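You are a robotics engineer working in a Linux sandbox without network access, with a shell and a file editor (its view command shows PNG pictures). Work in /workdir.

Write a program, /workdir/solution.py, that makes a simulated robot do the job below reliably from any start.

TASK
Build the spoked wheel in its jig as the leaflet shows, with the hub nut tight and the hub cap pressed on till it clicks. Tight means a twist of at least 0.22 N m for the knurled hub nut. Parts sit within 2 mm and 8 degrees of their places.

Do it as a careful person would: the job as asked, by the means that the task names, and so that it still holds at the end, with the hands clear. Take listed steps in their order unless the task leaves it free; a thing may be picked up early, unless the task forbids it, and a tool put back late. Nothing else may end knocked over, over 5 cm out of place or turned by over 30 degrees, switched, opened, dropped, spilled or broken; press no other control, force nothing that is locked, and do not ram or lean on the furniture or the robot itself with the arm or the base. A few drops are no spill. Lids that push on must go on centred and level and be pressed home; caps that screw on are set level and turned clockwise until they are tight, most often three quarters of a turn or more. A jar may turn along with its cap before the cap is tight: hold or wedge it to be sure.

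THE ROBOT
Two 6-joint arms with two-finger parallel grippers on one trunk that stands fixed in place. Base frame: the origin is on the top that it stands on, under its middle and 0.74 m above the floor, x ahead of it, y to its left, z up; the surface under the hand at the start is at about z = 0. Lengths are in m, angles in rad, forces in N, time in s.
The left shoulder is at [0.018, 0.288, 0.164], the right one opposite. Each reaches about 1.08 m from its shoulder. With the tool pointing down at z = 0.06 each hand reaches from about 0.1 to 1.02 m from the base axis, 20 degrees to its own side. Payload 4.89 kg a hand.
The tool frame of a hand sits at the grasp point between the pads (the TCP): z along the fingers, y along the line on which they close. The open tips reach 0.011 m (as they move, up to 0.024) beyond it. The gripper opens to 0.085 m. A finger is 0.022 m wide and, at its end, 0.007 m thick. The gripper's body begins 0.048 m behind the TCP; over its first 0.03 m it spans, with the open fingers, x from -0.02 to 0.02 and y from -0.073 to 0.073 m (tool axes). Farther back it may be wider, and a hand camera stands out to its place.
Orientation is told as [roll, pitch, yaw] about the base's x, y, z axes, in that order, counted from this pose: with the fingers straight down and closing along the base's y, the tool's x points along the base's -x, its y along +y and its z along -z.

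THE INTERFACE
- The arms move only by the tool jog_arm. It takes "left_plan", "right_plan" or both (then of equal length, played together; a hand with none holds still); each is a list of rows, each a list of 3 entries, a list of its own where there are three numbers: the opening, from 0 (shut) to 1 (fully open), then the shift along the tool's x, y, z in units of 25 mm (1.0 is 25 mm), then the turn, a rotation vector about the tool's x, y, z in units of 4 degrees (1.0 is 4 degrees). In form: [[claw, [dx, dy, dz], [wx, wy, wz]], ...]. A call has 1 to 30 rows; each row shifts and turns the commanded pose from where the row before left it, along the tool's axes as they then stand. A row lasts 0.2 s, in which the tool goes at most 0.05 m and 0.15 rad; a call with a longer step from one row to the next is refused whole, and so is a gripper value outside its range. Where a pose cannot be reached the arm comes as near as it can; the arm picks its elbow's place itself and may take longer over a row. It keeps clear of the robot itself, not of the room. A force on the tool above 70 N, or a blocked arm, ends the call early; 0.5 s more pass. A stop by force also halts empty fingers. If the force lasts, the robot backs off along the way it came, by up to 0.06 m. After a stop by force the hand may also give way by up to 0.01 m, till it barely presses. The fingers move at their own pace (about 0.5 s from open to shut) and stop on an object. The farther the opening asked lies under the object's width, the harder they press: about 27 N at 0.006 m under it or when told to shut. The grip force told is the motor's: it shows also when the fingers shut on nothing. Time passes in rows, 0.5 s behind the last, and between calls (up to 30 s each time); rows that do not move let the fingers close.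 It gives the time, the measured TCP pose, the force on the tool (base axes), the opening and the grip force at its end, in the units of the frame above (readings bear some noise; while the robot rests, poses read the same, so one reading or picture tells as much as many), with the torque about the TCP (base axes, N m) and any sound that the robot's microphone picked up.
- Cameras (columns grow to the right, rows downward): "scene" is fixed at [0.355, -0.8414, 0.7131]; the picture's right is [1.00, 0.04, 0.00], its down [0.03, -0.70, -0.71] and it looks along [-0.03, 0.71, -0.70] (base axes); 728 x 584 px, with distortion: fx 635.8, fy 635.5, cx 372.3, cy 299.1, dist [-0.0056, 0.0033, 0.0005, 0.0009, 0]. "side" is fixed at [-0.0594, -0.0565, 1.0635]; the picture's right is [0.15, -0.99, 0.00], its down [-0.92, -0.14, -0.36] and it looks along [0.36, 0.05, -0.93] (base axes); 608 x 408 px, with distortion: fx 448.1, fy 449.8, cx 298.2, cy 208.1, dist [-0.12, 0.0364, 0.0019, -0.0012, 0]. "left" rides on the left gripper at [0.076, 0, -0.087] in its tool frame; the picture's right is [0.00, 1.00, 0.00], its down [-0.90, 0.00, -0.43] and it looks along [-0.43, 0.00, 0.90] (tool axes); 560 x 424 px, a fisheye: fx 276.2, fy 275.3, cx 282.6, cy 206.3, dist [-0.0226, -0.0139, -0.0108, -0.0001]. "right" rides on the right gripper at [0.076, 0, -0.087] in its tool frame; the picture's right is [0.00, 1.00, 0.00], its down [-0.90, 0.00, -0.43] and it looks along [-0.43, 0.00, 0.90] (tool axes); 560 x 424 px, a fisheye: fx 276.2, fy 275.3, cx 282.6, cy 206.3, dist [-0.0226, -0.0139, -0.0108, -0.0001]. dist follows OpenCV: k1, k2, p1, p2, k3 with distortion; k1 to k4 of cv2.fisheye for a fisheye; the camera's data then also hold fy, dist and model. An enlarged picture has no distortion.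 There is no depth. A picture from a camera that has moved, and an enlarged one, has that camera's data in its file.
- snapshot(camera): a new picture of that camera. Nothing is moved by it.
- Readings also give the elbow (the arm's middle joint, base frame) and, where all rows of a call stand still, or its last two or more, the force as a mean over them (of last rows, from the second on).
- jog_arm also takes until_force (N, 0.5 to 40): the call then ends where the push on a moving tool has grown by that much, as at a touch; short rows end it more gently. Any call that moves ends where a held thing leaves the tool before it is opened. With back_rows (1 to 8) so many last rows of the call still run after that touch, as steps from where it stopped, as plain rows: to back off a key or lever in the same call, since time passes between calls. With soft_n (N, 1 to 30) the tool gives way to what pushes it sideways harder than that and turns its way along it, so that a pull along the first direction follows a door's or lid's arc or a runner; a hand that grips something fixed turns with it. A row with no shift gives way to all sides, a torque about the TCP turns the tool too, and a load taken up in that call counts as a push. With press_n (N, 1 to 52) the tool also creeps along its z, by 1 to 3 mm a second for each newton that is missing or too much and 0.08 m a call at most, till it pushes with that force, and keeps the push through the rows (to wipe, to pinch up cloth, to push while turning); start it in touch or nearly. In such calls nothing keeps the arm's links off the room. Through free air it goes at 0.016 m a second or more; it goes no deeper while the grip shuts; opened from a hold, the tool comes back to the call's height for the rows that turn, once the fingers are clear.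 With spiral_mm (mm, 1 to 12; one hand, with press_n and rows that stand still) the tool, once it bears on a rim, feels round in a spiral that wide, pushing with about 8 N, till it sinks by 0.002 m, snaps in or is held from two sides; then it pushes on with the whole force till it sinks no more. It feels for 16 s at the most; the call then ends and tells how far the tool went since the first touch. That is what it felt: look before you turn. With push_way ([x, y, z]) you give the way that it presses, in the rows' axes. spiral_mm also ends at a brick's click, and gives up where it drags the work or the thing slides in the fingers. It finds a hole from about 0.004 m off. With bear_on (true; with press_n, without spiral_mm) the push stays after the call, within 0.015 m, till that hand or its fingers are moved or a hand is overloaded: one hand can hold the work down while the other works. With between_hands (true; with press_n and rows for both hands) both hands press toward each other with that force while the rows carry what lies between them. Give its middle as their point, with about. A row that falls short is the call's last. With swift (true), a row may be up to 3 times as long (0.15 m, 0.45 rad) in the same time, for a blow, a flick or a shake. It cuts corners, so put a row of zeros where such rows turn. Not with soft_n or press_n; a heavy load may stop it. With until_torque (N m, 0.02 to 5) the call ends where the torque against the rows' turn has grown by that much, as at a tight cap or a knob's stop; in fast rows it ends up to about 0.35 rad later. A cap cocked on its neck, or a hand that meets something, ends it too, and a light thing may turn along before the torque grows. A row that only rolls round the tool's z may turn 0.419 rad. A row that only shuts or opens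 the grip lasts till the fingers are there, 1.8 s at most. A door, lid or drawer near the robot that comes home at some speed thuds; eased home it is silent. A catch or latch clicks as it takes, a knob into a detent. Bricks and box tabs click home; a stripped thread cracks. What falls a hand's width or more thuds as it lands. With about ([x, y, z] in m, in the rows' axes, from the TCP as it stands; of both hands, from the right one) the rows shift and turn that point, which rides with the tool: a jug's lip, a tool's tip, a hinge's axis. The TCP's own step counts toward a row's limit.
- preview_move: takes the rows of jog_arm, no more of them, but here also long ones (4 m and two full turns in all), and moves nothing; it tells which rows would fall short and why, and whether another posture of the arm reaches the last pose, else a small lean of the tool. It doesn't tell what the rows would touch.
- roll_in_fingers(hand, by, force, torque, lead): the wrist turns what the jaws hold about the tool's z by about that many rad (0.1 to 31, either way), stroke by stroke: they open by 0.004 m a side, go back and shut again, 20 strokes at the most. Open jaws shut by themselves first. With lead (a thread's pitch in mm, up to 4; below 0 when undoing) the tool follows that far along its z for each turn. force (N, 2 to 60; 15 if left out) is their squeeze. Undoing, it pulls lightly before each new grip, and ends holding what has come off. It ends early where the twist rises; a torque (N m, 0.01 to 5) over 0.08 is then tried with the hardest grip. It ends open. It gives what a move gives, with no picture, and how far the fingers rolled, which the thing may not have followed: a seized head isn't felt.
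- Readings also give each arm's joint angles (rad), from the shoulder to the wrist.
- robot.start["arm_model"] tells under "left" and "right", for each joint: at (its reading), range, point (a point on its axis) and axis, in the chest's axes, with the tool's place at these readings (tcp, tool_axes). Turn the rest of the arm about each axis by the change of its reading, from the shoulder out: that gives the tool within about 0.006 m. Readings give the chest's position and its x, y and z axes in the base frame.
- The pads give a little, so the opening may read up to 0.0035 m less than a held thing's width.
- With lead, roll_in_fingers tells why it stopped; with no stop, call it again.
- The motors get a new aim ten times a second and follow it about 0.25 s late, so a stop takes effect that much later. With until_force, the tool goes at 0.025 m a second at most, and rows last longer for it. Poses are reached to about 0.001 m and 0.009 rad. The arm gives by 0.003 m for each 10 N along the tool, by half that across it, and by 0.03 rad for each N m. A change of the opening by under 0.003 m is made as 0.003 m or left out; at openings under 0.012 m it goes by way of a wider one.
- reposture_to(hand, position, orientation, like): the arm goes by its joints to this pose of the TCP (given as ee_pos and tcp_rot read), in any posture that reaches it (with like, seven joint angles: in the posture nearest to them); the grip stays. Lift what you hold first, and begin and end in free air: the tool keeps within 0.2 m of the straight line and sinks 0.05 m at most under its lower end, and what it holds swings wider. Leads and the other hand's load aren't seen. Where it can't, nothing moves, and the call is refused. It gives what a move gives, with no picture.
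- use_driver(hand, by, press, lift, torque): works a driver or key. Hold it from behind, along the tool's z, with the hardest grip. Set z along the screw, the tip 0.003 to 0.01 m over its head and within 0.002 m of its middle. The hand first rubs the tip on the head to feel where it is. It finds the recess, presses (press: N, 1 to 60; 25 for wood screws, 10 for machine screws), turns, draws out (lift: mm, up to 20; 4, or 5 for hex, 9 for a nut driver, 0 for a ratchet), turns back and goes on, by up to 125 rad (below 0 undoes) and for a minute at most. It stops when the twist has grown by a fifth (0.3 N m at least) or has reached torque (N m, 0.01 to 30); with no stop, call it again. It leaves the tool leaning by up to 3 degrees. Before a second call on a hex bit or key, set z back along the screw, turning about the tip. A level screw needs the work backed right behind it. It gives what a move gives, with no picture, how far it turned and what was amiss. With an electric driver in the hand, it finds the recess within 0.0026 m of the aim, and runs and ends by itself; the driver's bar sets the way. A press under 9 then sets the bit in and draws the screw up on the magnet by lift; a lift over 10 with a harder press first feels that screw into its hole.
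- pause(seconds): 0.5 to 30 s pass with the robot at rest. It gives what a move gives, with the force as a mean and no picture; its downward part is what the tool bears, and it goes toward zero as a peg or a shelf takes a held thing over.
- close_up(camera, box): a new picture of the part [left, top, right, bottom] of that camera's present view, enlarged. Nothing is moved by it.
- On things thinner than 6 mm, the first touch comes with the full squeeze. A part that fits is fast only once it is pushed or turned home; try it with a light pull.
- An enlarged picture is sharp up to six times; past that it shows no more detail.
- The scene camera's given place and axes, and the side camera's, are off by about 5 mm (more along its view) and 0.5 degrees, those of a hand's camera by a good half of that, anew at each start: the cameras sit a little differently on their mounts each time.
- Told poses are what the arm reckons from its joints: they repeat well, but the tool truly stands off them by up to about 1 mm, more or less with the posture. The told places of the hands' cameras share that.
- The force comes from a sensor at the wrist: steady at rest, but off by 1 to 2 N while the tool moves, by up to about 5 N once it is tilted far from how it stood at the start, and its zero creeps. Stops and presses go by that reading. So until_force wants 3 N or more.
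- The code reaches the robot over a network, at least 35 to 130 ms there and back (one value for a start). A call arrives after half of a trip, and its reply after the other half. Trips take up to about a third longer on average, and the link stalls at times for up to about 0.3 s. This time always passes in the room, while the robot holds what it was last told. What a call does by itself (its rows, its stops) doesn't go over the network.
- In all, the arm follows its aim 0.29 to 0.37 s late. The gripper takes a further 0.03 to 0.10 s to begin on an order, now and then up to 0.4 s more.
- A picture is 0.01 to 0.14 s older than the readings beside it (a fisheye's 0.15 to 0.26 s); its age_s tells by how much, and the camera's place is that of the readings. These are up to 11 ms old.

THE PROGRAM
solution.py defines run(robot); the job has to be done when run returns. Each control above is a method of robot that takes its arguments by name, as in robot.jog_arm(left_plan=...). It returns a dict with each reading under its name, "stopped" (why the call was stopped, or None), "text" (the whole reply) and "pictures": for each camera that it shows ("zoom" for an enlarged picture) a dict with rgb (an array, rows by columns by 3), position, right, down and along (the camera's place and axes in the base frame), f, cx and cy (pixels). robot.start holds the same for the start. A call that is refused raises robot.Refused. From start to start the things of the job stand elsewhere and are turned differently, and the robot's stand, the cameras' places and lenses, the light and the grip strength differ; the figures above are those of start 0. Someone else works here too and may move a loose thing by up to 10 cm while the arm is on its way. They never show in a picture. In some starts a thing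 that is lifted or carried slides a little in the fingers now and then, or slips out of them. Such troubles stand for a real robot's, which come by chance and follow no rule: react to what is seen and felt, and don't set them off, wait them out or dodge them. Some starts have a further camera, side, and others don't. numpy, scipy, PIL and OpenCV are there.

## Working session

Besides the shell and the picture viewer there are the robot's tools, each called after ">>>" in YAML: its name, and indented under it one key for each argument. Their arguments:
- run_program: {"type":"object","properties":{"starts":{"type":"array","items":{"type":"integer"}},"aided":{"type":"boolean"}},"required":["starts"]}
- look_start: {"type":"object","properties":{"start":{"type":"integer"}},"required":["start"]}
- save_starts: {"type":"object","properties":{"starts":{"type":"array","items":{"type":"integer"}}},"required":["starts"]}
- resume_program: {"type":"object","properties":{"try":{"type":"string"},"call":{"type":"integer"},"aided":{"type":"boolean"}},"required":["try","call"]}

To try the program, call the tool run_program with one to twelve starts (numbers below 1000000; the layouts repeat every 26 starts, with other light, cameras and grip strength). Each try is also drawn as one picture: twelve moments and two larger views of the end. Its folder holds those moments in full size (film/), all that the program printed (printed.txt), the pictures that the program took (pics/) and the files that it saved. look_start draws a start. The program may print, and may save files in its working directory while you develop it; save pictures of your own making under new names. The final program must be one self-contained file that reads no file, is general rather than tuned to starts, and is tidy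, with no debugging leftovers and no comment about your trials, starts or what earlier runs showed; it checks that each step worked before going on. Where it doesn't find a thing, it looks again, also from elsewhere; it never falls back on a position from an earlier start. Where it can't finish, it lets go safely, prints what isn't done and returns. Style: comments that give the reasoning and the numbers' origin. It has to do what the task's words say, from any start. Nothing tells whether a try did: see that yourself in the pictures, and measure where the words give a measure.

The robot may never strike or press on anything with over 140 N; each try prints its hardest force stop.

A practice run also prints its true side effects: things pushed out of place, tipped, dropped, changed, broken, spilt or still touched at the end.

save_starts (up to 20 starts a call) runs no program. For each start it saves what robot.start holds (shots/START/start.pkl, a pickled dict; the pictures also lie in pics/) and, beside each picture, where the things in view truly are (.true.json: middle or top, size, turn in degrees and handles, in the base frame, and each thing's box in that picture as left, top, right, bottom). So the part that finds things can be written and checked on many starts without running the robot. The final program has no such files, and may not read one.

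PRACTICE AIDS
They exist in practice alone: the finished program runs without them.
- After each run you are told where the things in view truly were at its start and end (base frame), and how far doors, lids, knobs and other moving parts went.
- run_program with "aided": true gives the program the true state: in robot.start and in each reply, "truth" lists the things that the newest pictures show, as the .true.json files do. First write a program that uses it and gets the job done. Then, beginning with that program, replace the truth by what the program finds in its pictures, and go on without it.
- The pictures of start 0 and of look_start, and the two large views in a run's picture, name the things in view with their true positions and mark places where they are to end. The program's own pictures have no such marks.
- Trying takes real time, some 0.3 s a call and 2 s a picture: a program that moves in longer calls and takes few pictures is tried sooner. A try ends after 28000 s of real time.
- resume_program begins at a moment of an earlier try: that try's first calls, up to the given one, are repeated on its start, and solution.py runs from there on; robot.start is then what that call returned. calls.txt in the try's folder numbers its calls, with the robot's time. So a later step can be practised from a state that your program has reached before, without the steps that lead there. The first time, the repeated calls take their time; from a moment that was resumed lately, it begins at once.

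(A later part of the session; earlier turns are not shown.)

```bash
cd /workdir; cat src/10_geometry.py src/20_shape.py src/25_models.py src/27_kinds.py
```

```text
from contextlib import suppress
from copy import copy
from dataclasses import dataclass, replace
from functools import cached_property
from itertools import cycle, islice, product

import cv2
import numpy as np
from scipy.sparse.csgraph import dijkstra
from scipy.spatial import cKDTree
from scipy.spatial.transform import Rotation

MM = 0.001
UP = np.array([0.0, 0.0, 1.0])


# --------------------------------------------------------------------------
# Poses are 4 x 4 matrices; lengths are in metres unless a name says mm.
# --------------------------------------------------------------------------

def pose(p=(0, 0, 0), R=np.eye(3)):
    T = np.eye(4)
    T[:3, :3], T[:3, 3] = R, p
    return T


def turn(x=0.0, y=0.0, z=0.0):
    return pose(R=cv2.Rodrigues(np.array([x, y, z], float))[0])


def shift(x=0.0, y=0.0, z=0.0):
    return pose((x, y, z))


def nudge(v):
    """The pose of a shift v[:3] and a rotation vector v[3:]."""
    return shift(*v[:3]) @ turn(*v[3:6])


def turned_about(point, *rotation):
    return shift(*point) @ turn(*rotation) @ shift(*-point)


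def inv(T):
    return pose(-T[:3, :3].T @ T[:3, 3], T[:3, :3].T)


def apply(T, points):
    return np.asarray(points, float) @ T[:3, :3].T + T[:3, 3]


def rotvec(T):
    return Rotation.from_matrix(T[:3, :3]).as_rotvec()


def yaw_of(T):
    return np.arctan2(T[1, 0], T[0, 0])


def tilt_of(T):
    return np.arccos(np.clip(T[2, 2], -1, 1))


def wrap(angle, period=2 * np.pi):
    return (angle + period / 2) % period - period / 2


def norm(v):
    return np.linalg.norm(v, axis=-1)


def unit(v):
    return v / np.maximum(norm(v), 1e-12)[..., None]


# --------------------------------------------------------------------------
# Wire models
# --------------------------------------------------------------------------

class Shape:
    """A thing's edges, to be matched with pictures, and its solids, which hide edges.

    The builders take millimetres; z is the thing's own axis, z = 0 its foot.
    """

    def __init__(self):
        # One row per edge sample: point, direction, and the normal of the face
        # that has to look at the camera for the edge to show (or zero).
        self.edges = np.zeros((0, 3, 3))
        self.tubes, self.boxes, self.limbs = [], [], []

    def _add(self, points, directions, facing=(0, 0, 0)):
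        rows = np.stack(np.broadcast_arrays(points * MM, unit(directions), facing), axis=1)
        self.edges = np.concatenate([self.edges, rows])

    def line(self, a, b, n, spin=0.0, facing=(0, 0, 0)):
        a, b, facing = apply(turn(z=spin), [a, b, facing])
        self._add(a + (np.arange(n)[:, None] + 0.5) / n * (b - a), b - a, facing)

    def circle(self, r, z, n, at=(0, 0), arc=(0, 2 * np.pi), brow=None):
        """With `brow`, a soft edge above a wall that leans in by so much: it shows only as a skyline."""
        a = arc[0] + (np.arange(n) + 0.5) / n * (arc[1] - arc[0])
        c, s = np.cos(a), np.sin(a)
        self._add(np.c_[at[0] + r * c, at[1] + r * s, z + 0 * a], np.c_[-s, c, 0 * a],
                  (0, 0, 0) if brow is None else -np.c_[c, s, brow + 0 * a])

    def tube(self, inner, outer, z0, z1, at=(0, 0), outline=0):
        """A round solid; `outline` samples on either side follow its silhouette."""
        self.tubes.append(np.array([*at, inner, outer, z0, z1]) * MM)
        for k in range(outline):
            self.limbs.append(np.array([*at, z0 + (k + 0.5) / outline * (z1 - z0), outer]) * MM)

    def box(self, low, high, spin=0.0):
        self.boxes.append((np.array(low) * MM, np.array(high) * MM, turn(z=-spin)))

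    @cached_property
    def middle(self):
        return (self.edges[:, 0].min(0) + self.edges[:, 0].max(0)) / 2

    @cached_property
    def corners(self):
        """Points round the rims of all solids: whichever way the thing lies, it rests on some of them."""
        a = np.arange(16) * np.pi / 8
        points = [np.c_[x + r * np.cos(a), y + r * np.sin(a), z + 0 * a] for x, y, _, r, *ends in self.tubes for z in ends]
        points += [apply(inv(back), list(product(*zip(low, high)))) for low, high, back in self.boxes]
        return np.concatenate(points)

    @cached_property
    def radius(self):
        return norm(self.corners - self.middle).max()

    @cached_property
    def core(self):
        """Points that fill its solids."""
        ticks = np.arange(-15, 16) * 3 * MM
        points = self.middle + np.array(list(product(ticks, repeat=3)))
        return points[self.distance(points) < -MM]

    def seen_from(self, eye):
        """Points and directions of all edges and silhouettes, and which of them face the eye."""
        points, directions, facing = self.edges.transpose(1, 0, 2)
        rows = [(points, directions, ((eye - points) * facing).sum(1) >= 0)]
        if self.limbs:
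            limbs = np.array(self.limbs)
            towards = eye[:2] - limbs[:, :2]
            half = np.arccos(np.minimum(limbs[:, 3] / np.maximum(norm(towards), 1e-9), 1))
            for side in (-1, 1):
                a = np.arctan2(towards[:, 1], towards[:, 0]) + side * half
                rows.append((limbs[:, :3] + limbs[:, 3:] * np.c_[np.cos(a), np.sin(a), 0 * a],
                             np.tile(UP, (len(a), 1)), half > 0.3))
        return [np.concatenate(column) for column in zip(*rows)]

    def hides(self, points, eye, grow=-0.15 * MM):
        """Which of the points lie behind a solid, made thicker by `grow`, as the eye sees it."""
        ray = eye - points
        ray = np.where(np.abs(ray) < 1e-9, 1e-9, ray)
        hidden = np.zeros(len(points), bool)
        for x, y, inner, outer, z0, z1 in self.tubes:
            ta, tb = (z0 - grow - points[:, 2]) / ray[:, 2], (z1 + grow - points[:, 2]) / ray[:, 2]
            t0, t1 = np.maximum(np.minimum(ta, tb), 0), np.minimum(np.maximum(ta, tb), 1)
            p, d = points[:, :2] - (x, y), ray[:, :2]
            nearest = np.minimum(np.maximum(-(p * d).sum(1) / (d * d).sum(1), t0), t1)
            near, first, last = (norm(p + t[:, None] * d) for t in (nearest, t0, t1))
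            hidden |= (t1 > t0) & (near < outer + grow) & (np.maximum(first, last) > inner - grow)
        for low, high, back in self.boxes:
            p, d = apply(back, points), apply(back, ray) + 1e-12
            ta, tb = (low - grow - p) / d, (high + grow - p) / d
            hidden |= np.maximum(np.minimum(ta, tb).max(1), 0) < np.minimum(np.maximum(ta, tb).min(1), 1)
        return hidden

    def distance(self, points):
        """How far the points lie from the nearest solid; below zero inside one."""
        gaps = []
        for x, y, inner, outer, z0, z1 in self.tubes:
            r, z = norm(points[:, :2] - (x, y)), points[:, 2]
            gaps.append(np.c_[np.maximum(r - outer, inner - r if inner else -outer), np.maximum(z0 - z, z - z1)])
        for low, high, back in self.boxes:
            p = apply(back, points)
            gaps.append(np.maximum(low - p, p - high))
        return np.min([norm(np.maximum(g, 0)) + np.minimum(g.max(1), 0) for g in gaps], axis=0)


# The sizes below were measured by fitting these same models to close-ups from
# several sides; they are good to about 0.2 mm. In the hub, the ring and the rim,
# x points along a slot or at a low pin.

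FIFTH = 2 * np.pi / 5
PIN_CIRCLE = 96.15 * MM
BOARD_TOP, RIM_TOP, RIM_RADIUS = 14.5 * MM, 58.6 * MM, 108.4 * MM
RACK_TOP = 20 * MM


def board_shape():
    s = Shape()
    s.box((-129.7, -129.7, 0), (129.7, 129.7, 14.5))
    for k in range(4):
        s.box((110.5, -13, 14.5), (132, 13, 38), (k + 0.5) * np.pi / 2)     # the stops round the rim
    return s


def pin_shape():
    s = Shape()
    s.tube(0, 7.0, 14.5, 23.7, outline=4)
    s.circle(7.0, 14.5, 24)
    s.circle(5.5, 25.7, 30)
    return s


def rim_shape(samples):
    s = Shape()
    s.tube(106.95, 109.9, 14.5, 58.6)
    s.tube(86.87, 106.95, 23, 26.4)
    for r, z in ((109.9, 58.6), (106.95, 58.6), (86.87, 26.4)):
        s.circle(r, z, samples)
    for k in range(10):
        a = k * FIFTH / 2
        at = PIN_CIRCLE / MM * np.array([np.cos(a), np.sin(a)])
        foot, tip = (43.2, 51.9) if k % 2 else (26.4, 35.4)
        s.tube(0, 2.5, foot, tip - 2.5, at, outline=3)
        s.circle(1.5, tip, 12, at)
        if k % 2:       # the high pins stand on blocks
            s.box((87.2, -8.85, 26.4), (106.95, 8.85, foot), a)
            s.line((87.2, -8.85, foot), (87.2, 8.85, foot), 8, a)
            for y in (-8.85, 8.85):
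                s.line((87.2, y, foot), (106, y, foot), 8, a)
    return s


def leaflet_shape():
    """A card that leans back from its foot at x = 0; a stair of boxes fills the room under it."""
    s = Shape()
    for k in range(14):
        s.box((k * 190 / 14, -210, 0), (193, 210, (k + 0.7) * 265 / 14))
    return s


def slotted_shape(bore):
    s = Shape()
    s.tube(bore, 28, 0, 11.5, outline=7)
    s.circle(28, 0, 60)
    s.circle(28, 11.5, 60)
    gap = np.arcsin(6.7 / 27.5)
    for k in range(5):
        a = k * FIFTH
        s.circle(27.5, 16.5, 10, arc=(a + gap, a + FIFTH - gap))
        for x0, x1, half in ((14.5, 19, 2.5), (19, 26.5, 6), (23.5, 25.5, 9.5)):
            s.box((x0, -half, 11.5), (x1, half, 16.5), a + FIFTH / 2)
        for side in (-1, 1):
            s.line((14.5, side * 6.7, 16.5), (26, side * 6.7, 16.5), 7, a)
            s.line((14.5, side * 5.45, 12), (26, side * 5.45, 12), 7, a, facing=(0, -side, 0))
    return s


def hub_shape():
    s = slotted_shape(0)
    s.tube(0, 13, 12, 48.5, outline=12)
    s.tube(7.45, 11, 49.5, 61.5, outline=5)
    for r, z, n in ((13, 41.5, 24), (11, 49.5, 24), (11, 61.5, 40), (7.45, 61.5, 40)):
        s.circle(r, z, n)
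    return s


def ring_shape():
    s = slotted_shape(13.45)
    s.circle(13.45, 0, 40)
    s.circle(13.45, 11.5, 40)
    return s


def washer_shape(bore, r, height):
    s = Shape()
    s.tube(bore, r, 0, height, outline=2)
    for z in (0, height):
        s.circle(r, z, 67)
        s.circle(bore, z, 50)
    return s


def bush_shape():
    s = Shape()
    s.tube(0, 7.1, 0, 28, outline=12)
    s.tube(4.95, 10.5, 28, 36, outline=4)
    for r, z, n in ((6.75, 0, 24), (4.95, 0, 16), (10.5, 28, 36), (10.5, 36, 40), (4.95, 36, 24)):
        s.circle(r, z, n)
    return s


def cap_shape():
    s = Shape()
    s.tube(0, 16.5, 0, 3)
    s.tube(0, 15.55, 3, 16.3, outline=6)
    s.tube(0, 13, 16.3, 20.6)
    s.tube(0, 4, 20.6, 22.5)
    for r, z in ((11.5, 0), (16.5, 0), (16.5, 3), (15.55, 3)):
        s.circle(r, z, 44)
    s.circle(15.55, 16.3, 56, brow=0.0)
    s.circle(13, 20.6, 48, brow=0.6)
    return s


def spoke_shape():
    """The eye is at the origin and the plain end at -x."""
    s = Shape()
    s.box((-80.8, -4.95, 0), (-3.3, 4.95, 4))
    s.box((-7.8, -7.95, 0), (8.75, 7.95, 4))
    half = [(-80.8, 4.95), (-19.7, 4.95), (-7.8, 7.95), (8.75, 7.95)]
    corners = np.array(half + [(x, -y) for x, y in half[::-1]])
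    for z, up in ((0, -1), (4, 1)):
        s.circle(3.3, z, 18)
        for a, b in zip(corners, np.roll(corners, -1, axis=0)):
            s.line((*a, z), (*b, z), max(7, int(norm(b - a) / 3)), facing=(0, 0, up))
    return s


BOARD, PIN, LEAFLET = board_shape(), pin_shape(), leaflet_shape()
RIM, RIM_PINS = rim_shape(110), rim_shape(0)


@dataclass(eq=False)
class Kind:
    """A kind of part: how it looks, how it is held and how it goes on."""
    name: str
    shape: Shape
    material: str
    width: float            # between the pads
    grips: tuple            # points to hold it by (mm), the best first
    depth: float            # how far the fingertips pass such a point
    entry: float            # how far over its seat it first meets what guides it
    tilts: tuple = (0,)     # the ways it can lie, in degrees from upright
    period: float = 0.0     # the turn after which it looks the same; 0 if it is round
    count: int = 1
    spare_grips: tuple = ()     # (point, width) in mm: good for getting it out of a tight place, not for setting it in
    bore: float = 0.0       # the radius of a hole that a fingertip goes into

    def resting(self, tilt):
        """Its pose when it lies at this tilt with its middle over the origin."""
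        tilted = turn(y=tilt) @ shift(*-self.shape.middle)
        return shift(z=-apply(tilted, self.shape.corners)[:, 2].min()) @ tilted

    def spins(self, tilt, blur):
        """Turns about the vertical, close enough together that no edge jumps by over twice the blur."""
        period = self.period if abs(np.sin(tilt)) < 0.1 else 2 * np.pi
        return np.linspace(0, period, 1 + int(period * self.shape.radius / (2 * blur)), endpoint=False)

    def attitudes(self, blur):
        """Poses, with its middle at the origin, for every way that it may lie propped on other things."""
        step = 2 * blur / self.shape.radius if self is SPOKE else 0.25
        if self is SPOKE:       # flat or on its edge; one end on the rim's top and one on the table make 0.7 rad
            turns = product((0, np.pi / 2), np.arange(0, 2 * np.pi, step), np.linspace(-0.6, 0.6, 7))
        else:                   # a washer looks the same either way up
            most = np.pi if self.tilts[1:] else np.pi / 2
            turns = [(0, spin, tilt) for tilt in np.linspace(0, most, 2 + int(most / step))
                     for spin in np.linspace(0, 2 * np.pi, 1 + int(2 * np.pi * np.sin(tilt) / step), endpoint=False)]
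        return [turn(z=spin) @ turn(y=tilt) @ turn(x=roll) @ shift(*-self.shape.middle) for roll, spin, tilt in turns]


# The grips keep the fingertips off whatever is already built round the part's seat.
HUB = Kind("hub", hub_shape(), "steel", 26 * MM, ((0, 0, 38),), 6 * MM, 11 * MM, (0, 90, 110), FIFTH,
           spare_grips=(((0, 0, 56), 22), ((0, 0, 6), 56)))
SPOKE = Kind("spoke", spoke_shape(), "steel", 10 * MM, ((-36, 0, 2), (-31, 0, 2), (-50, 0, 2)), 6 * MM, 9 * MM,
             period=2 * np.pi, count=10, spare_grips=(((-63, 0, 2), 10), ((-76, 0, 2), 10), ((4, 0, 2), 16)))
RING = Kind("ring", ring_shape(), "steel", 56 * MM, ((0, 0, 7),), 5 * MM, 45.5 * MM, (0, 180, 90), FIFTH, bore=13.5 * MM)
COVER = Kind("cover", washer_shape(13.55, 28, 9), "steel", 55.5 * MM, ((0, 0, 5),), 3.5 * MM, 29 * MM, bore=13.5 * MM)
NUT = Kind("nut", washer_shape(13.4, 20.8, 11), "brass", 41.6 * MM, ((0, 0, 6),), 3.5 * MM, 15 * MM, bore=13.5 * MM)
BUSH = Kind("bush", bush_shape(), "bronze", 21 * MM, ((0, 0, 32),), 3 * MM, 28 * MM, (0, 83, 180),
            spare_grips=(((0, 0, 10), 14),))
CAP = Kind("cap", cap_shape(), "brass", 31 * MM, ((0, 0, 10),), 5 * MM, 14 * MM, (0, 180, 93))
KINDS = (HUB, RING, COVER, NUT, CAP, BUSH, SPOKE)      # of look-alikes, the one with more detail comes first


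@dataclass(eq=False)
class Part:
    kind: Kind
    place: np.ndarray
    built: bool = False

    @property
    def middle(self):
        return apply(self.place, self.kind.shape.middle)

    @property
    def foot(self):
        return apply(self.place, self.kind.shape.corners)[:, 2].min()

    def laid_on(self, floor):
        """The pose in which it comes to rest on a level surface of this height, from just over it."""
        tilt = min(np.radians(self.kind.tilts), key=lambda t: abs(t - tilt_of(self.place)))
        about = unit(np.cross(UP, self.place[:3, 2]))
        level_part = Part(self.kind, turned_about(self.middle, *about * (tilt - tilt_of(self.place))) @ self.place)
        return shift(z=floor - level_part.foot) @ level_part.place

    def rests_on(self, *floors):
        return any(np.allclose(self.laid_on(floor), self.place, atol=0.1 * MM) for floor in floors)
```

```bash
cd /workdir; cat src/30_view.py src/35_match.py src/40_kinematics.py
```

```text
# --------------------------------------------------------------------------
# Pictures, and fitting wire models to them
# --------------------------------------------------------------------------

# log(green / red) and log(blue / green) of each material, measured after
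# balancing the picture on the grey gripper. They vary by about 0.04 with the light.
TINTS = {"mat": (0.21, -0.15), "table": (0.075, 0.11), "steel": (-0.015, 0.0), "wood": (-0.17, -0.25),
         "brass": (-0.13, -0.52), "bronze": (-0.35, -0.38), "paint": (-0.65, -0.15)}


class View:
    """A picture of a hand camera. `told` is the camera's pose as the robot reckons it."""

    def __init__(self, picture, told, mount_error=np.eye(4), white=(1, 1, 1), hand=()):
        self.rgb = np.ascontiguousarray(picture["rgb"])
        self.told, self.camera, self.white = told, told @ mount_error, white
        self.focal = np.array([picture["f"], picture.get("fy", picture["f"])])
        self.centre = np.array([picture["cx"], picture["cy"]])
        self.fisheye = np.array(picture["dist"]) if picture.get("model") == "fisheye" else None
        self.hand = list(hand)      # (shape, pose) of what rides in front of the lens
        self.blank, self._nearness = np.zeros(self.rgb.shape[:2], bool), {}

    def without(self, things):
        """This view with known things blanked out, so that a search doesn't take them for something else."""
        blank, other = np.zeros(self.blank.shape, np.uint8), copy(self)
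        for shape, place in things:
            corners = apply(inv(self.camera) @ place, shape.corners)
            if len(ahead := corners[corners[:, 2] > 0.02]):
                cv2.fillConvexPoly(blank, cv2.convexHull(np.int32(self.pixels(ahead) + 0.5)), 1)
        other.blank, other._nearness = cv2.dilate(blank, np.ones((5, 5))) > 0, {}
        return other

    def _bend(self, angle):
        return angle * np.polyval(np.r_[self.fisheye[::-1], 1], angle ** 2)

    def pixels(self, local):
        """Where points given in the camera's own axes fall in the picture."""
        if self.fisheye is None:
            return local[..., :2] / np.maximum(local[..., 2:], 1e-4) * self.focal + self.centre
        r = np.maximum(norm(local[..., :2]), 1e-9)
        bent = self._bend(np.minimum(np.arctan2(r, local[..., 2]), 1.3))
        return local[..., :2] * (bent / r)[..., None] * self.focal + self.centre

    def project(self, points):
        return self.pixels(apply(inv(self.camera), points))

    def scale(self, point):
        """Pixels per metre at a point."""
        return self.focal[0] / norm(point - self.camera[:3, 3])

    def shows(self, pixels, margin=3):
        inside = ((pixels > margin) & (pixels < np.array(self.rgb.shape[1::-1]) - 1 - margin)).all(-1)
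        if self.fisheye is not None:    # the lens's image circle ends 1.0 rad from its axis
            inside &= norm((pixels - self.centre) / self.focal) < 0.97
        return inside

    def sees(self, points, others=(), grow=2 * MM):
        """Which of the points lie in the picture with nothing known in front of them."""
        local = apply(inv(self.camera), points)
        seen = self.shows(self.pixels(local)) & (local[:, 2] > 0.01)
        for other, where in (*self.hand, *others):
            back = inv(where)
            seen[seen] = ~other.hides(apply(back, points[seen]), apply(back, self.camera[:3, 3]), grow)
        return seen

    def cells(self, pixels):
        """Row and column indices of pixel positions, held inside the picture."""
        index = np.clip(pixels + 0.5, 0, np.array(self.rgb.shape[1::-1]) - 1).astype(int)
        return index[..., 1], index[..., 0]

    @cached_property
    def materials(self):
        """A mask for each material. Highlights wash the tint out, so they count for a yellow metal beside them."""
        smooth = cv2.GaussianBlur(self.rgb.astype(np.float32), (0, 0), 1.0)
        tint = np.diff(np.log((smooth + 2) / self.white), axis=-1)
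        nearest = np.argmin([norm(tint - t) for t in TINTS.values()], axis=0)
        masks = {name: nearest == k for k, name in enumerate(TINTS)}
        highlight, patch = (smooth[..., 0] > 225) & (tint[..., 1] < 0.03), np.ones((int(0.03 * self.focal[0]),) * 2)
        for name in ("brass", "bronze"):
            masks[name] |= highlight & (cv2.dilate(np.uint8(masks[name] & ~highlight), patch) > 0)
        masks["steel"] |= smooth.min(-1) > 225
        # The walls can have the table's tint, but they are about twice as bright as the mat.
        light = smooth.mean(-1) / np.median(np.r_[smooth.mean(-1)[masks["mat"]], 80])
        masks["bare"] = (masks["mat"] | masks["table"]) & (0.3 < light) & (light < 1.6)
        return masks

    def share(self, material, points, size):
        """How much of a patch of this size round each point shows the material."""
        side = max(1, int(size * np.median(self.scale(points)))) | 1
        tinted = np.float32(self.materials[material] & ~self.blank)
        return cv2.blur(tinted, (side, side))[self.cells(self.project(points))]

    @cached_property
    def gradient(self):
        smooth = cv2.GaussianBlur(self.rgb.astype(np.float32), (0, 0), 0.9)
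        return [cv2.Scharr(smooth, -1, dx, 1 - dx, scale=1 / 32) for dx in (1, 0)]

    @cached_property
    def grain(self):
        """The slope, in grey levels a pixel, that an edge needs to stand out from the noise."""
        return float(np.clip(2.5 * np.percentile(norm(self.gradient[0]), 40), 1.2, 3.5))

    def nearness(self, blur):
        """For eight directions, how near each pixel lies to an edge with that normal (1: on it)."""
        blur = max(1, round(blur))
        if blur not in self._nearness:
            gx, gy = self.gradient
            edges = cv2.Canny((16 * gx).astype(np.int16), (16 * gy).astype(np.int16),
                              12 * self.grain, 22 * self.grain, L2gradient=True) > 0
            edges &= ~self.blank
            way = np.arctan2(2 * (gx * gy).sum(-1), (gx * gx - gy * gy).sum(-1)) / 2
            away = [cv2.distanceTransform(np.uint8(~edges | (np.abs(wrap(way - k * np.pi / 8, np.pi)) > 0.36)),
                                          cv2.DIST_L2, 3) for k in range(8)]
            near = np.exp(-0.5 * (np.minimum(away, 99) / blur) ** 2)
            # Clutter has edges every way, so those at right angles count against a match.
            self._nearness[blur] = near - 0.3 * np.roll(near, 4, axis=0)
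        return self._nearness[blur]

    def outline(self, shape, place, others=()):
        """The edge samples of a shape that this picture should show: points, pixels, normals."""
        eye = apply(inv(place), self.camera[:3, 3])
        points, directions, keep = shape.seen_from(eye)
        keep[keep] = ~shape.hides(points[keep], eye)
        keep[keep] = self.sees(apply(place, points[keep]), others, -0.15 * MM)
        points, directions = points[keep], directions[keep]
        pixels = self.project(apply(place, points))
        along = unit(self.project(apply(place, points + 0.1 * MM * directions)) - pixels)
        return points, pixels, along[:, ::-1] * (1, -1)

    def find_edges(self, pixels, normals, reach):
        """For each sample, the offset along its normal of the likeliest edge within `reach` pixels,
        and that edge's strength (0: there is none)."""
        if not len(pixels):
            return np.zeros(0), np.zeros(0)
        steps = np.arange(-int(reach) - 2, int(reach) + 3)
        probes = (pixels[:, None] + steps[:, None] * normals[:, None]).astype(np.float32)
        gx, gy = (cv2.remap(g, probes, None, cv2.INTER_LINEAR) for g in self.gradient)
        nx, ny = normals.T[:, :, None, None]
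        across = gx * nx + gy * ny
        size = norm(across)
        before, here, after = size[:, :-2], size[:, 1:-1], size[:, 2:]
        aslant = norm(gy * nx - gx * ny)[:, 1:-1]
        # An edge is a peak above the grain within 27 degrees of the model's way.
        peak = (here >= before) & (here > after) & (here > np.maximum(self.grain, 2 * aslant))
        merit = peak * np.sqrt(np.minimum(here, 25)) * np.exp(-(steps[1:-1] / (reach + 1)) ** 2)
        best = np.arange(len(pixels)), merit.argmax(1)
        curve = np.minimum(before[best] - 2 * here[best] + after[best], -1e-6)
        offset = steps[1:-1][best[1]] + np.clip((before[best] - after[best]) / (2 * curve), -0.5, 0.5)
        return offset, here[best] * peak[best]


def grid(radius, step):
    """Level offsets that fill a disc."""
    ticks = np.arange(-int(radius / step), int(radius / step) + 1) * step
    offsets = np.stack(np.meshgrid(ticks, ticks, [0.0]), axis=-1).reshape(-1, 3)
    return offsets[norm(offsets) <= radius]


def search(views, shape, places, offsets, blur):
    """Tries each place, moved by each offset, against the edges. For each offset: best score and place."""
    scores = np.zeros((len(places), len(offsets)))
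    middle = apply(places[0], shape.middle)
    for score, place in zip(scores, places):
        count = 10      # a few samples that always miss, so that a barely visible shape can't win
        for view in views:
            points, _, normals = view.outline(shape, place)
            some = np.unique(np.linspace(0, len(points), 70, endpoint=False).astype(int))[:len(points)]
            way = np.round(np.arctan2(normals[some, 1], normals[some, 0]) * 8 / np.pi).astype(int) % 8
            local = apply(inv(view.camera) @ place, points[some]) + (offsets @ view.camera[:3, :3])[:, None]
            score += view.nearness(blur * view.scale(middle))[(way, *view.cells(view.pixels(local)))].sum(1)
            count += len(some)
        score /= count
    return scores.max(0), scores.argmax(0)


def best_of(views, shape, places, offsets, blur):
    scores, which = search(views, shape, places, offsets, blur)
    return shift(*offsets[scores.argmax()]) @ places[which[scores.argmax()]]


def fit(views, shape, place, spread, reach=2 * MM, others=(), axes=np.eye(4), mount_spread=None):
    """Moves a shape till its edges lie on the pictures' edges, which may be up to `reach` away.

    `spread` is how far the first guess may be off: three shifts along `axes` and three turns
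    about them through the shape's middle. With `mount_spread`, the views' cameras move as well,
    all alike. Each round looks less far, and gives ever less weight to edges that don't agree.
    """
    pivot = pose(apply(place, shape.middle), axes[:3, :3])
    stiffness = np.diag(np.maximum(np.r_[spread, np.zeros(6) if mount_spread is None else mount_spread], 1e-7) ** -2.0)
    cameras = [view.camera for view in views]
    x = np.zeros(12)

    def placed(x):
        return pivot @ nudge(x[:6]) @ inv(pivot) @ place

    for far in np.geomspace(max(reach * views[0].scale(pivot[:3, 3]), 2.5), 1.5, 6):
        slopes, misses, weights = [], [], []
        for view, camera in zip(views, cameras):
            points, pixels, normals = view.outline(shape, placed(x), others)
            offset, strength = view.find_edges(pixels, normals, far)
            tried = [view.pixels(apply(inv(camera @ nudge(y[6:])) @ placed(y), points)) for y in x + 1e-5 * np.eye(12)]
            slopes.append(((np.array(tried) - pixels) * normals).sum(-1).T / 1e-5)
            misses.append(offset)
            weights.append(np.minimum(strength, 6) / 6)
        slope, miss, weight = map(np.concatenate, (slopes, misses, weights))
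        step = np.zeros(12)
        for k in range(6):
            # Neighbouring samples share their errors, so each counts as a tenth of a measurement.
            trust = 0.1 * weight / (1 + ((slope @ step - miss) * (1 + k / 2) / far) ** 2) ** 2
            step = np.linalg.solve(slope.T @ (slope * trust[:, None]) + stiffness,
                                   slope.T @ (trust * miss) - stiffness @ x)
        x += step
        if mount_spread is not None:
            for view, camera in zip(views, cameras):
                view.camera = camera @ nudge(x[6:])
    return placed(x)


def support(views, shape, place, others=()):
    """The share of a shape's visible edges that the pictures bear out, within 0.4 mm or a pixel."""
    hits = count = 0
    for view in views:
        _, pixels, normals = view.outline(shape, place, others)
        near = max(0.4 * MM * view.scale(apply(place, shape.middle)), 1.0)
        offset, strength = view.find_edges(pixels, normals, near)
        hits += np.sum((strength > 0) & (np.abs(offset) < near))
        count += len(pixels)
    return hits / max(count, 50)


def tint_match(view, kind, place, others=()):
    """1 where the kind's colour fills the part's silhouette and stops there, down to 0."""
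    eye, size = apply(inv(place), view.camera[:3, 3]), kind.shape.radius + 10 * MM
    across = np.linalg.svd([kind.shape.middle - eye])[2][::-1]
    plane = kind.shape.middle + grid(size, size / 18) @ across
    inside, skin, around = (kind.shape.hides(2 * plane - eye, eye, grow * MM) for grow in (-1, 3, 8))
    plane, beyond = apply(place, plane), apply(place, 2 * plane - eye)
    tinted = view.materials[kind.material][view.cells(view.project(plane))]
    fill, spill = tinted[inside & view.sees(plane, others, 0)], tinted[around & ~skin & view.sees(beyond, others)]
    # Shade takes the tint from part of a thing, and turns some of its surroundings grey.
    excused = 0.15 if kind.material == "steel" else 0.0
    return min(1.0, fill.sum() / (0.75 * len(fill) + 1)) * min(1.0, 1 + excused - spill.sum() / (len(spill) + 20))


def merit(view, kind, place, others=()):
    """How well a picture shows a part at this place, 0 to 1."""
    edges = support([view], kind.shape, place, others)
    if view.fisheye is not None:        # in wide pictures edges alone prove too little
        return edges * tint_match(view, kind, place, others) ** 2
    if kind.material != "steel":        # the yellow metals shine, which softens their edges, but their colour tells
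        return max(edges, np.sqrt(edges) * tint_match(view, kind, place, others) ** 2)
    return edges


def apart(shape, place, other):
    """How far the shape's farthest point moves from one place to the other."""
    return norm(apply(place, shape.corners) - apply(other, shape.corners)).max()


def level(across, spin):
    """The spread of a thing that lies on a known surface."""
    return np.array([across, across, 0, 0, 0, spin])


def locate(view, kind, guess, radius, spin, others=()):
    """Finds a lying part within `radius` and a turn of `spin` of the guess: its place and its merit."""
    size = kind.shape.radius
    if abs(guess[2, 2]) > 0.99:
        spin = min(spin, kind.period / 2)
    finest = max(0.7 * MM, 1 / view.scale(guess[:3, 3]))
    while True:         # each round searches, four times finer, round the best of the round before
        blur = max(radius / 6, finest)
        middle, n = apply(guess, kind.shape.middle), int(np.ceil(spin * size / blur / 1.5))
        places = [turned_about(middle, 0, 0, a) @ guess for a in np.linspace(-spin, spin, 2 * n + 1)]
        guess = best_of([view], kind.shape, places, grid(radius, blur), blur)
        radius, spin = 1.5 * blur, min(spin, 2 * blur / size)
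        if blur == finest:
            break
    place = fit([view], kind.shape, guess, level(2 * blur, spin), 1.5 * blur, others)
    return place, merit(view, kind, place, others)


# --------------------------------------------------------------------------
# The arms' geometry, as robot.start["arm_model"] gives it. The left arm is
# the right one's mirror image. Of the seven readings the third is no joint.
# --------------------------------------------------------------------------

OTHER = {"left": "right", "right": "left"}
MIRROR = {"right": np.eye(4), "left": np.diag([1.0, -1.0, 1.0, 1.0])}
SHOULDER = np.array([0.06, -0.42, 0.164])
UPPER_ARM, FOREARM, WRIST_ASIDE, WRIST_AHEAD, WRIST_TO_TCP = 0.425, 0.392, 0.134, 0.1, 0.242
FINGERS_DOWN = turn(y=np.pi)
CAMERA_MOUNT = shift(0.0763, 0, -0.0868) @ turn(y=-0.4454) @ turn(z=np.pi / 2)
WIDE_OPEN = 0.085


def tool_at(side, joints):
    base, upper, elbow, wrist, lean, roll = joints
    pitch = upper + elbow - wrist
    centre = (UPPER_ARM * np.sin(upper) + FOREARM * np.sin(upper + elbow) + WRIST_AHEAD * np.cos(pitch),
              WRIST_ASIDE,
              UPPER_ARM * np.cos(upper) + FOREARM * np.cos(upper + elbow) - WRIST_AHEAD * np.sin(pitch))
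    tool = (shift(*SHOULDER) @ turn(z=base) @ shift(*centre) @ turn(y=pitch) @ turn(x=np.pi / 2 - lean)
            @ turn(z=-roll) @ FINGERS_DOWN @ shift(z=WRIST_TO_TCP))
    return MIRROR[side] @ tool @ MIRROR[side]


def joints_for(side, tool, slack=0.0):
    """The elbow-up posture for a tool pose, or None where it is out of comfortable reach."""
    tool = MIRROR[side] @ tool @ MIRROR[side]
    centre = tool[:3, 3] - WRIST_TO_TCP * tool[:3, 2] - SHOULDER
    out = norm(centre[:2])
    if out < 0.26 - slack:    # nearer than this, the hand meets its own shoulder
        return None
    base = np.arctan2(centre[1], centre[0]) - np.arcsin(WRIST_ASIDE / out)
    M = turn(z=-base) @ tool @ FINGERS_DOWN
    pitch, lean, roll = np.arctan2(M[0, 2], M[2, 2]), np.arccos(-M[1, 2]), np.arctan2(-M[1, 0], M[1, 1])
    ahead = np.sqrt(out ** 2 - WRIST_ASIDE ** 2) - WRIST_AHEAD * np.cos(pitch)
    above = centre[2] + WRIST_AHEAD * np.sin(pitch)
    bend = (ahead ** 2 + above ** 2 - UPPER_ARM ** 2 - FOREARM ** 2) / (2 * UPPER_ARM * FOREARM)
    if not np.cos(2.8) < bend < np.cos(0.3) + slack or abs(lean - np.pi / 2) > 1.2 or abs(roll) > 2.9 + slack:
        return None
    elbow = np.arccos(bend)
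    upper = np.arctan2(ahead, above) - np.arctan2(FOREARM * np.sin(elbow), UPPER_ARM + FOREARM * bend)
    return np.array([base, upper, elbow, upper + elbow - pitch, lean, roll])


def tip_reach(opening):
    """How far the fingertips stand beyond the TCP: the links swing forward as they close.

    Measured by touching the table with these openings.
    """
    return np.interp(opening / MM, [10, 20, 30, 42, 57, 70, 85], [24.3, 24.2, 23.5, 22.2, 19.5, 16.1, 11.0]) * MM


def fingers_down(x, y, z, yaw=0.0, pitch=0.0):
    return shift(x, y, z) @ turn(z=yaw) @ turn(y=pitch) @ FINGERS_DOWN


def straight(start, end, step=0.046, turn_step=0.138):
    """Poses from start (left out) to end, within a row's limits of 0.05 m and 0.15 rad."""
    way, spin = end[:3, 3] - start[:3, 3], rotvec(inv(start) @ end)
    n = int(np.ceil(max(norm(way) / step, norm(spin) / turn_step, 1e-6)))
    return [shift(*way * k / n) @ start @ turn(*spin * k / n) for k in range(1, n + 1)]


def through(*stations):
    return [row for a, b in zip(stations, stations[1:]) for row in straight(a, b)]


def swept(side, start, end, keep_height=True):
    """Poses from start to end by even joint motion, which keeps the wrist off its stops and
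    the hand off its own shoulder. None if some of it is out of reach."""
    first, last = joints_for(side, start, slack=0.02), joints_for(side, end)
    if first is None or last is None:
        return None
    shares = np.linspace(0, 1, 2 + int(np.abs(last - first).max() / 0.12))[1:-1]
    stations = [tool_at(side, first + (last - first) * share) for share in shares]
    if keep_height:
        for station, share in zip(stations, shares):
            station[2, 3] = start[2, 3] + (end[2, 3] - start[2, 3]) * share
        if any(joints_for(side, station, slack=0.02) is None for station in stations):
            return None
    return through(start, *stations, end)


def gripper_shape(opening):
    """What the fingers and their links hide from the hand's own camera, in the tool's axes."""
    s = Shape()
    half, tip = opening / 2 / MM, tip_reach(opening) / MM
    boxes = [(11.3, half - 0.4, half + 7.5, tip - 42, tip - 1.5), (9, half, half + 15, tip - 42, tip - 7),
             (14, half + 1.5, half + 22, tip - 55, tip - 36), (14, half + 14, half + 42, tip - 75, tip - 42)]
    for share in (0, 0.33, 0.67, 1):        # the inner link runs from the finger to the palm
        y, z = half + 2 + share * (5 - half), tip - 55 + share * (-25 - tip)
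        boxes.append((19.5, y, y + 45, z - 12, z + 3))
    for x, y0, y1, z0, z1 in boxes:
        s.box((-x, y0, z0), (x, y1, z1))
        s.box((-x, -y1, z0), (x, -y0, z1))
    return s


def hand_balls(opening):
    """Balls (x, y, z, radius) that fill the hand, in the tool's axes. The first six are the fingertips."""
    half, tip = opening / 2 / MM, tip_reach(opening) / MM
    finger = [(x, half + 3.5, tip - 3, 3) for x in (-8.3, 0, 8.3)]
    finger += [(x, half + 7, tip - back, 7) for x in (-4, 4) for back in (13, 23, 33)]
    finger += [(0, half + 13, tip - 48, 15), (0, half + 28, tip - 60, 15), (0, 0.5 * half + 37, -70, 20)]
    balls = [(x, side * y, z, r) for x, y, z, r in finger for side in (-1, 1)]
    balls += [(0, 0, -70, 22), (0, 0, -110, 42), (0, 0, -165, 48), (0, 0, -242, 68), (82, 0, -100, 30)]
    return np.array(balls) * MM


def arm_balls(side, joints):
    """Balls along the forearm, and beside its ends for the elbow and the first wrist joint, in the base frame."""
    base, upper, elbow = joints[:3]
    along, aside, radii = np.array([(0, 1, 0.06), (0, 0, 0.06), (0.6, 0, 0.05), (0.8, 0, 0.05), (1, 0, 0.06),
                                    (1, 1, 0.06)]).T
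    points = np.c_[UPPER_ARM * np.sin(upper) + along * FOREARM * np.sin(upper + elbow), aside * WRIST_ASIDE,
                   UPPER_ARM * np.cos(upper) + along * FOREARM * np.cos(upper + elbow)]
    return np.c_[apply(MIRROR[side] @ shift(*SHOULDER) @ turn(z=base), points), radii]


def shoulder_shape(upper_arm):
    """The right arm's foot and shoulder, turned with its first joint, and its upper arm if that stands upright."""
    s = Shape()
    s.tube(0, 76, 0, 30)
    s.tube(0, 62, 30, 235)
    for half_x, half_z in ((60, 25), (45, 45), (25, 60)):
        s.box((-half_x, 0, 164 - half_z), (half_x, 208, 164 + half_z))
    if upper_arm:
        s.tube(0, 55, 164, 650, at=(0, 138))
    return s


def mast_shape():
    s = Shape()
    s.tube(0, 48, 0, 95)
    s.box((-80, -28, 85), (80, 28, 115))
    for k in range(9):      # the pole leans back by a fifth
        s.tube(0, 32, 95 + 100 * k, 195 + 100 * k, at=(-20 * k, 0))
    return s


def shoulder_at(side, base):
    return MIRROR[side] @ shift(*SHOULDER[:2]) @ turn(z=base)


# Parked, an arm stands folded over its own foot with the upper arm behind it, off the work.
PARKED = np.array([1.48, 0, 0.35, 0.35, np.pi / 2, 0])
OWN_SHOULDER, PARKED_ARM, MAST = shoulder_shape(False), shoulder_shape(True), mast_shape()
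```

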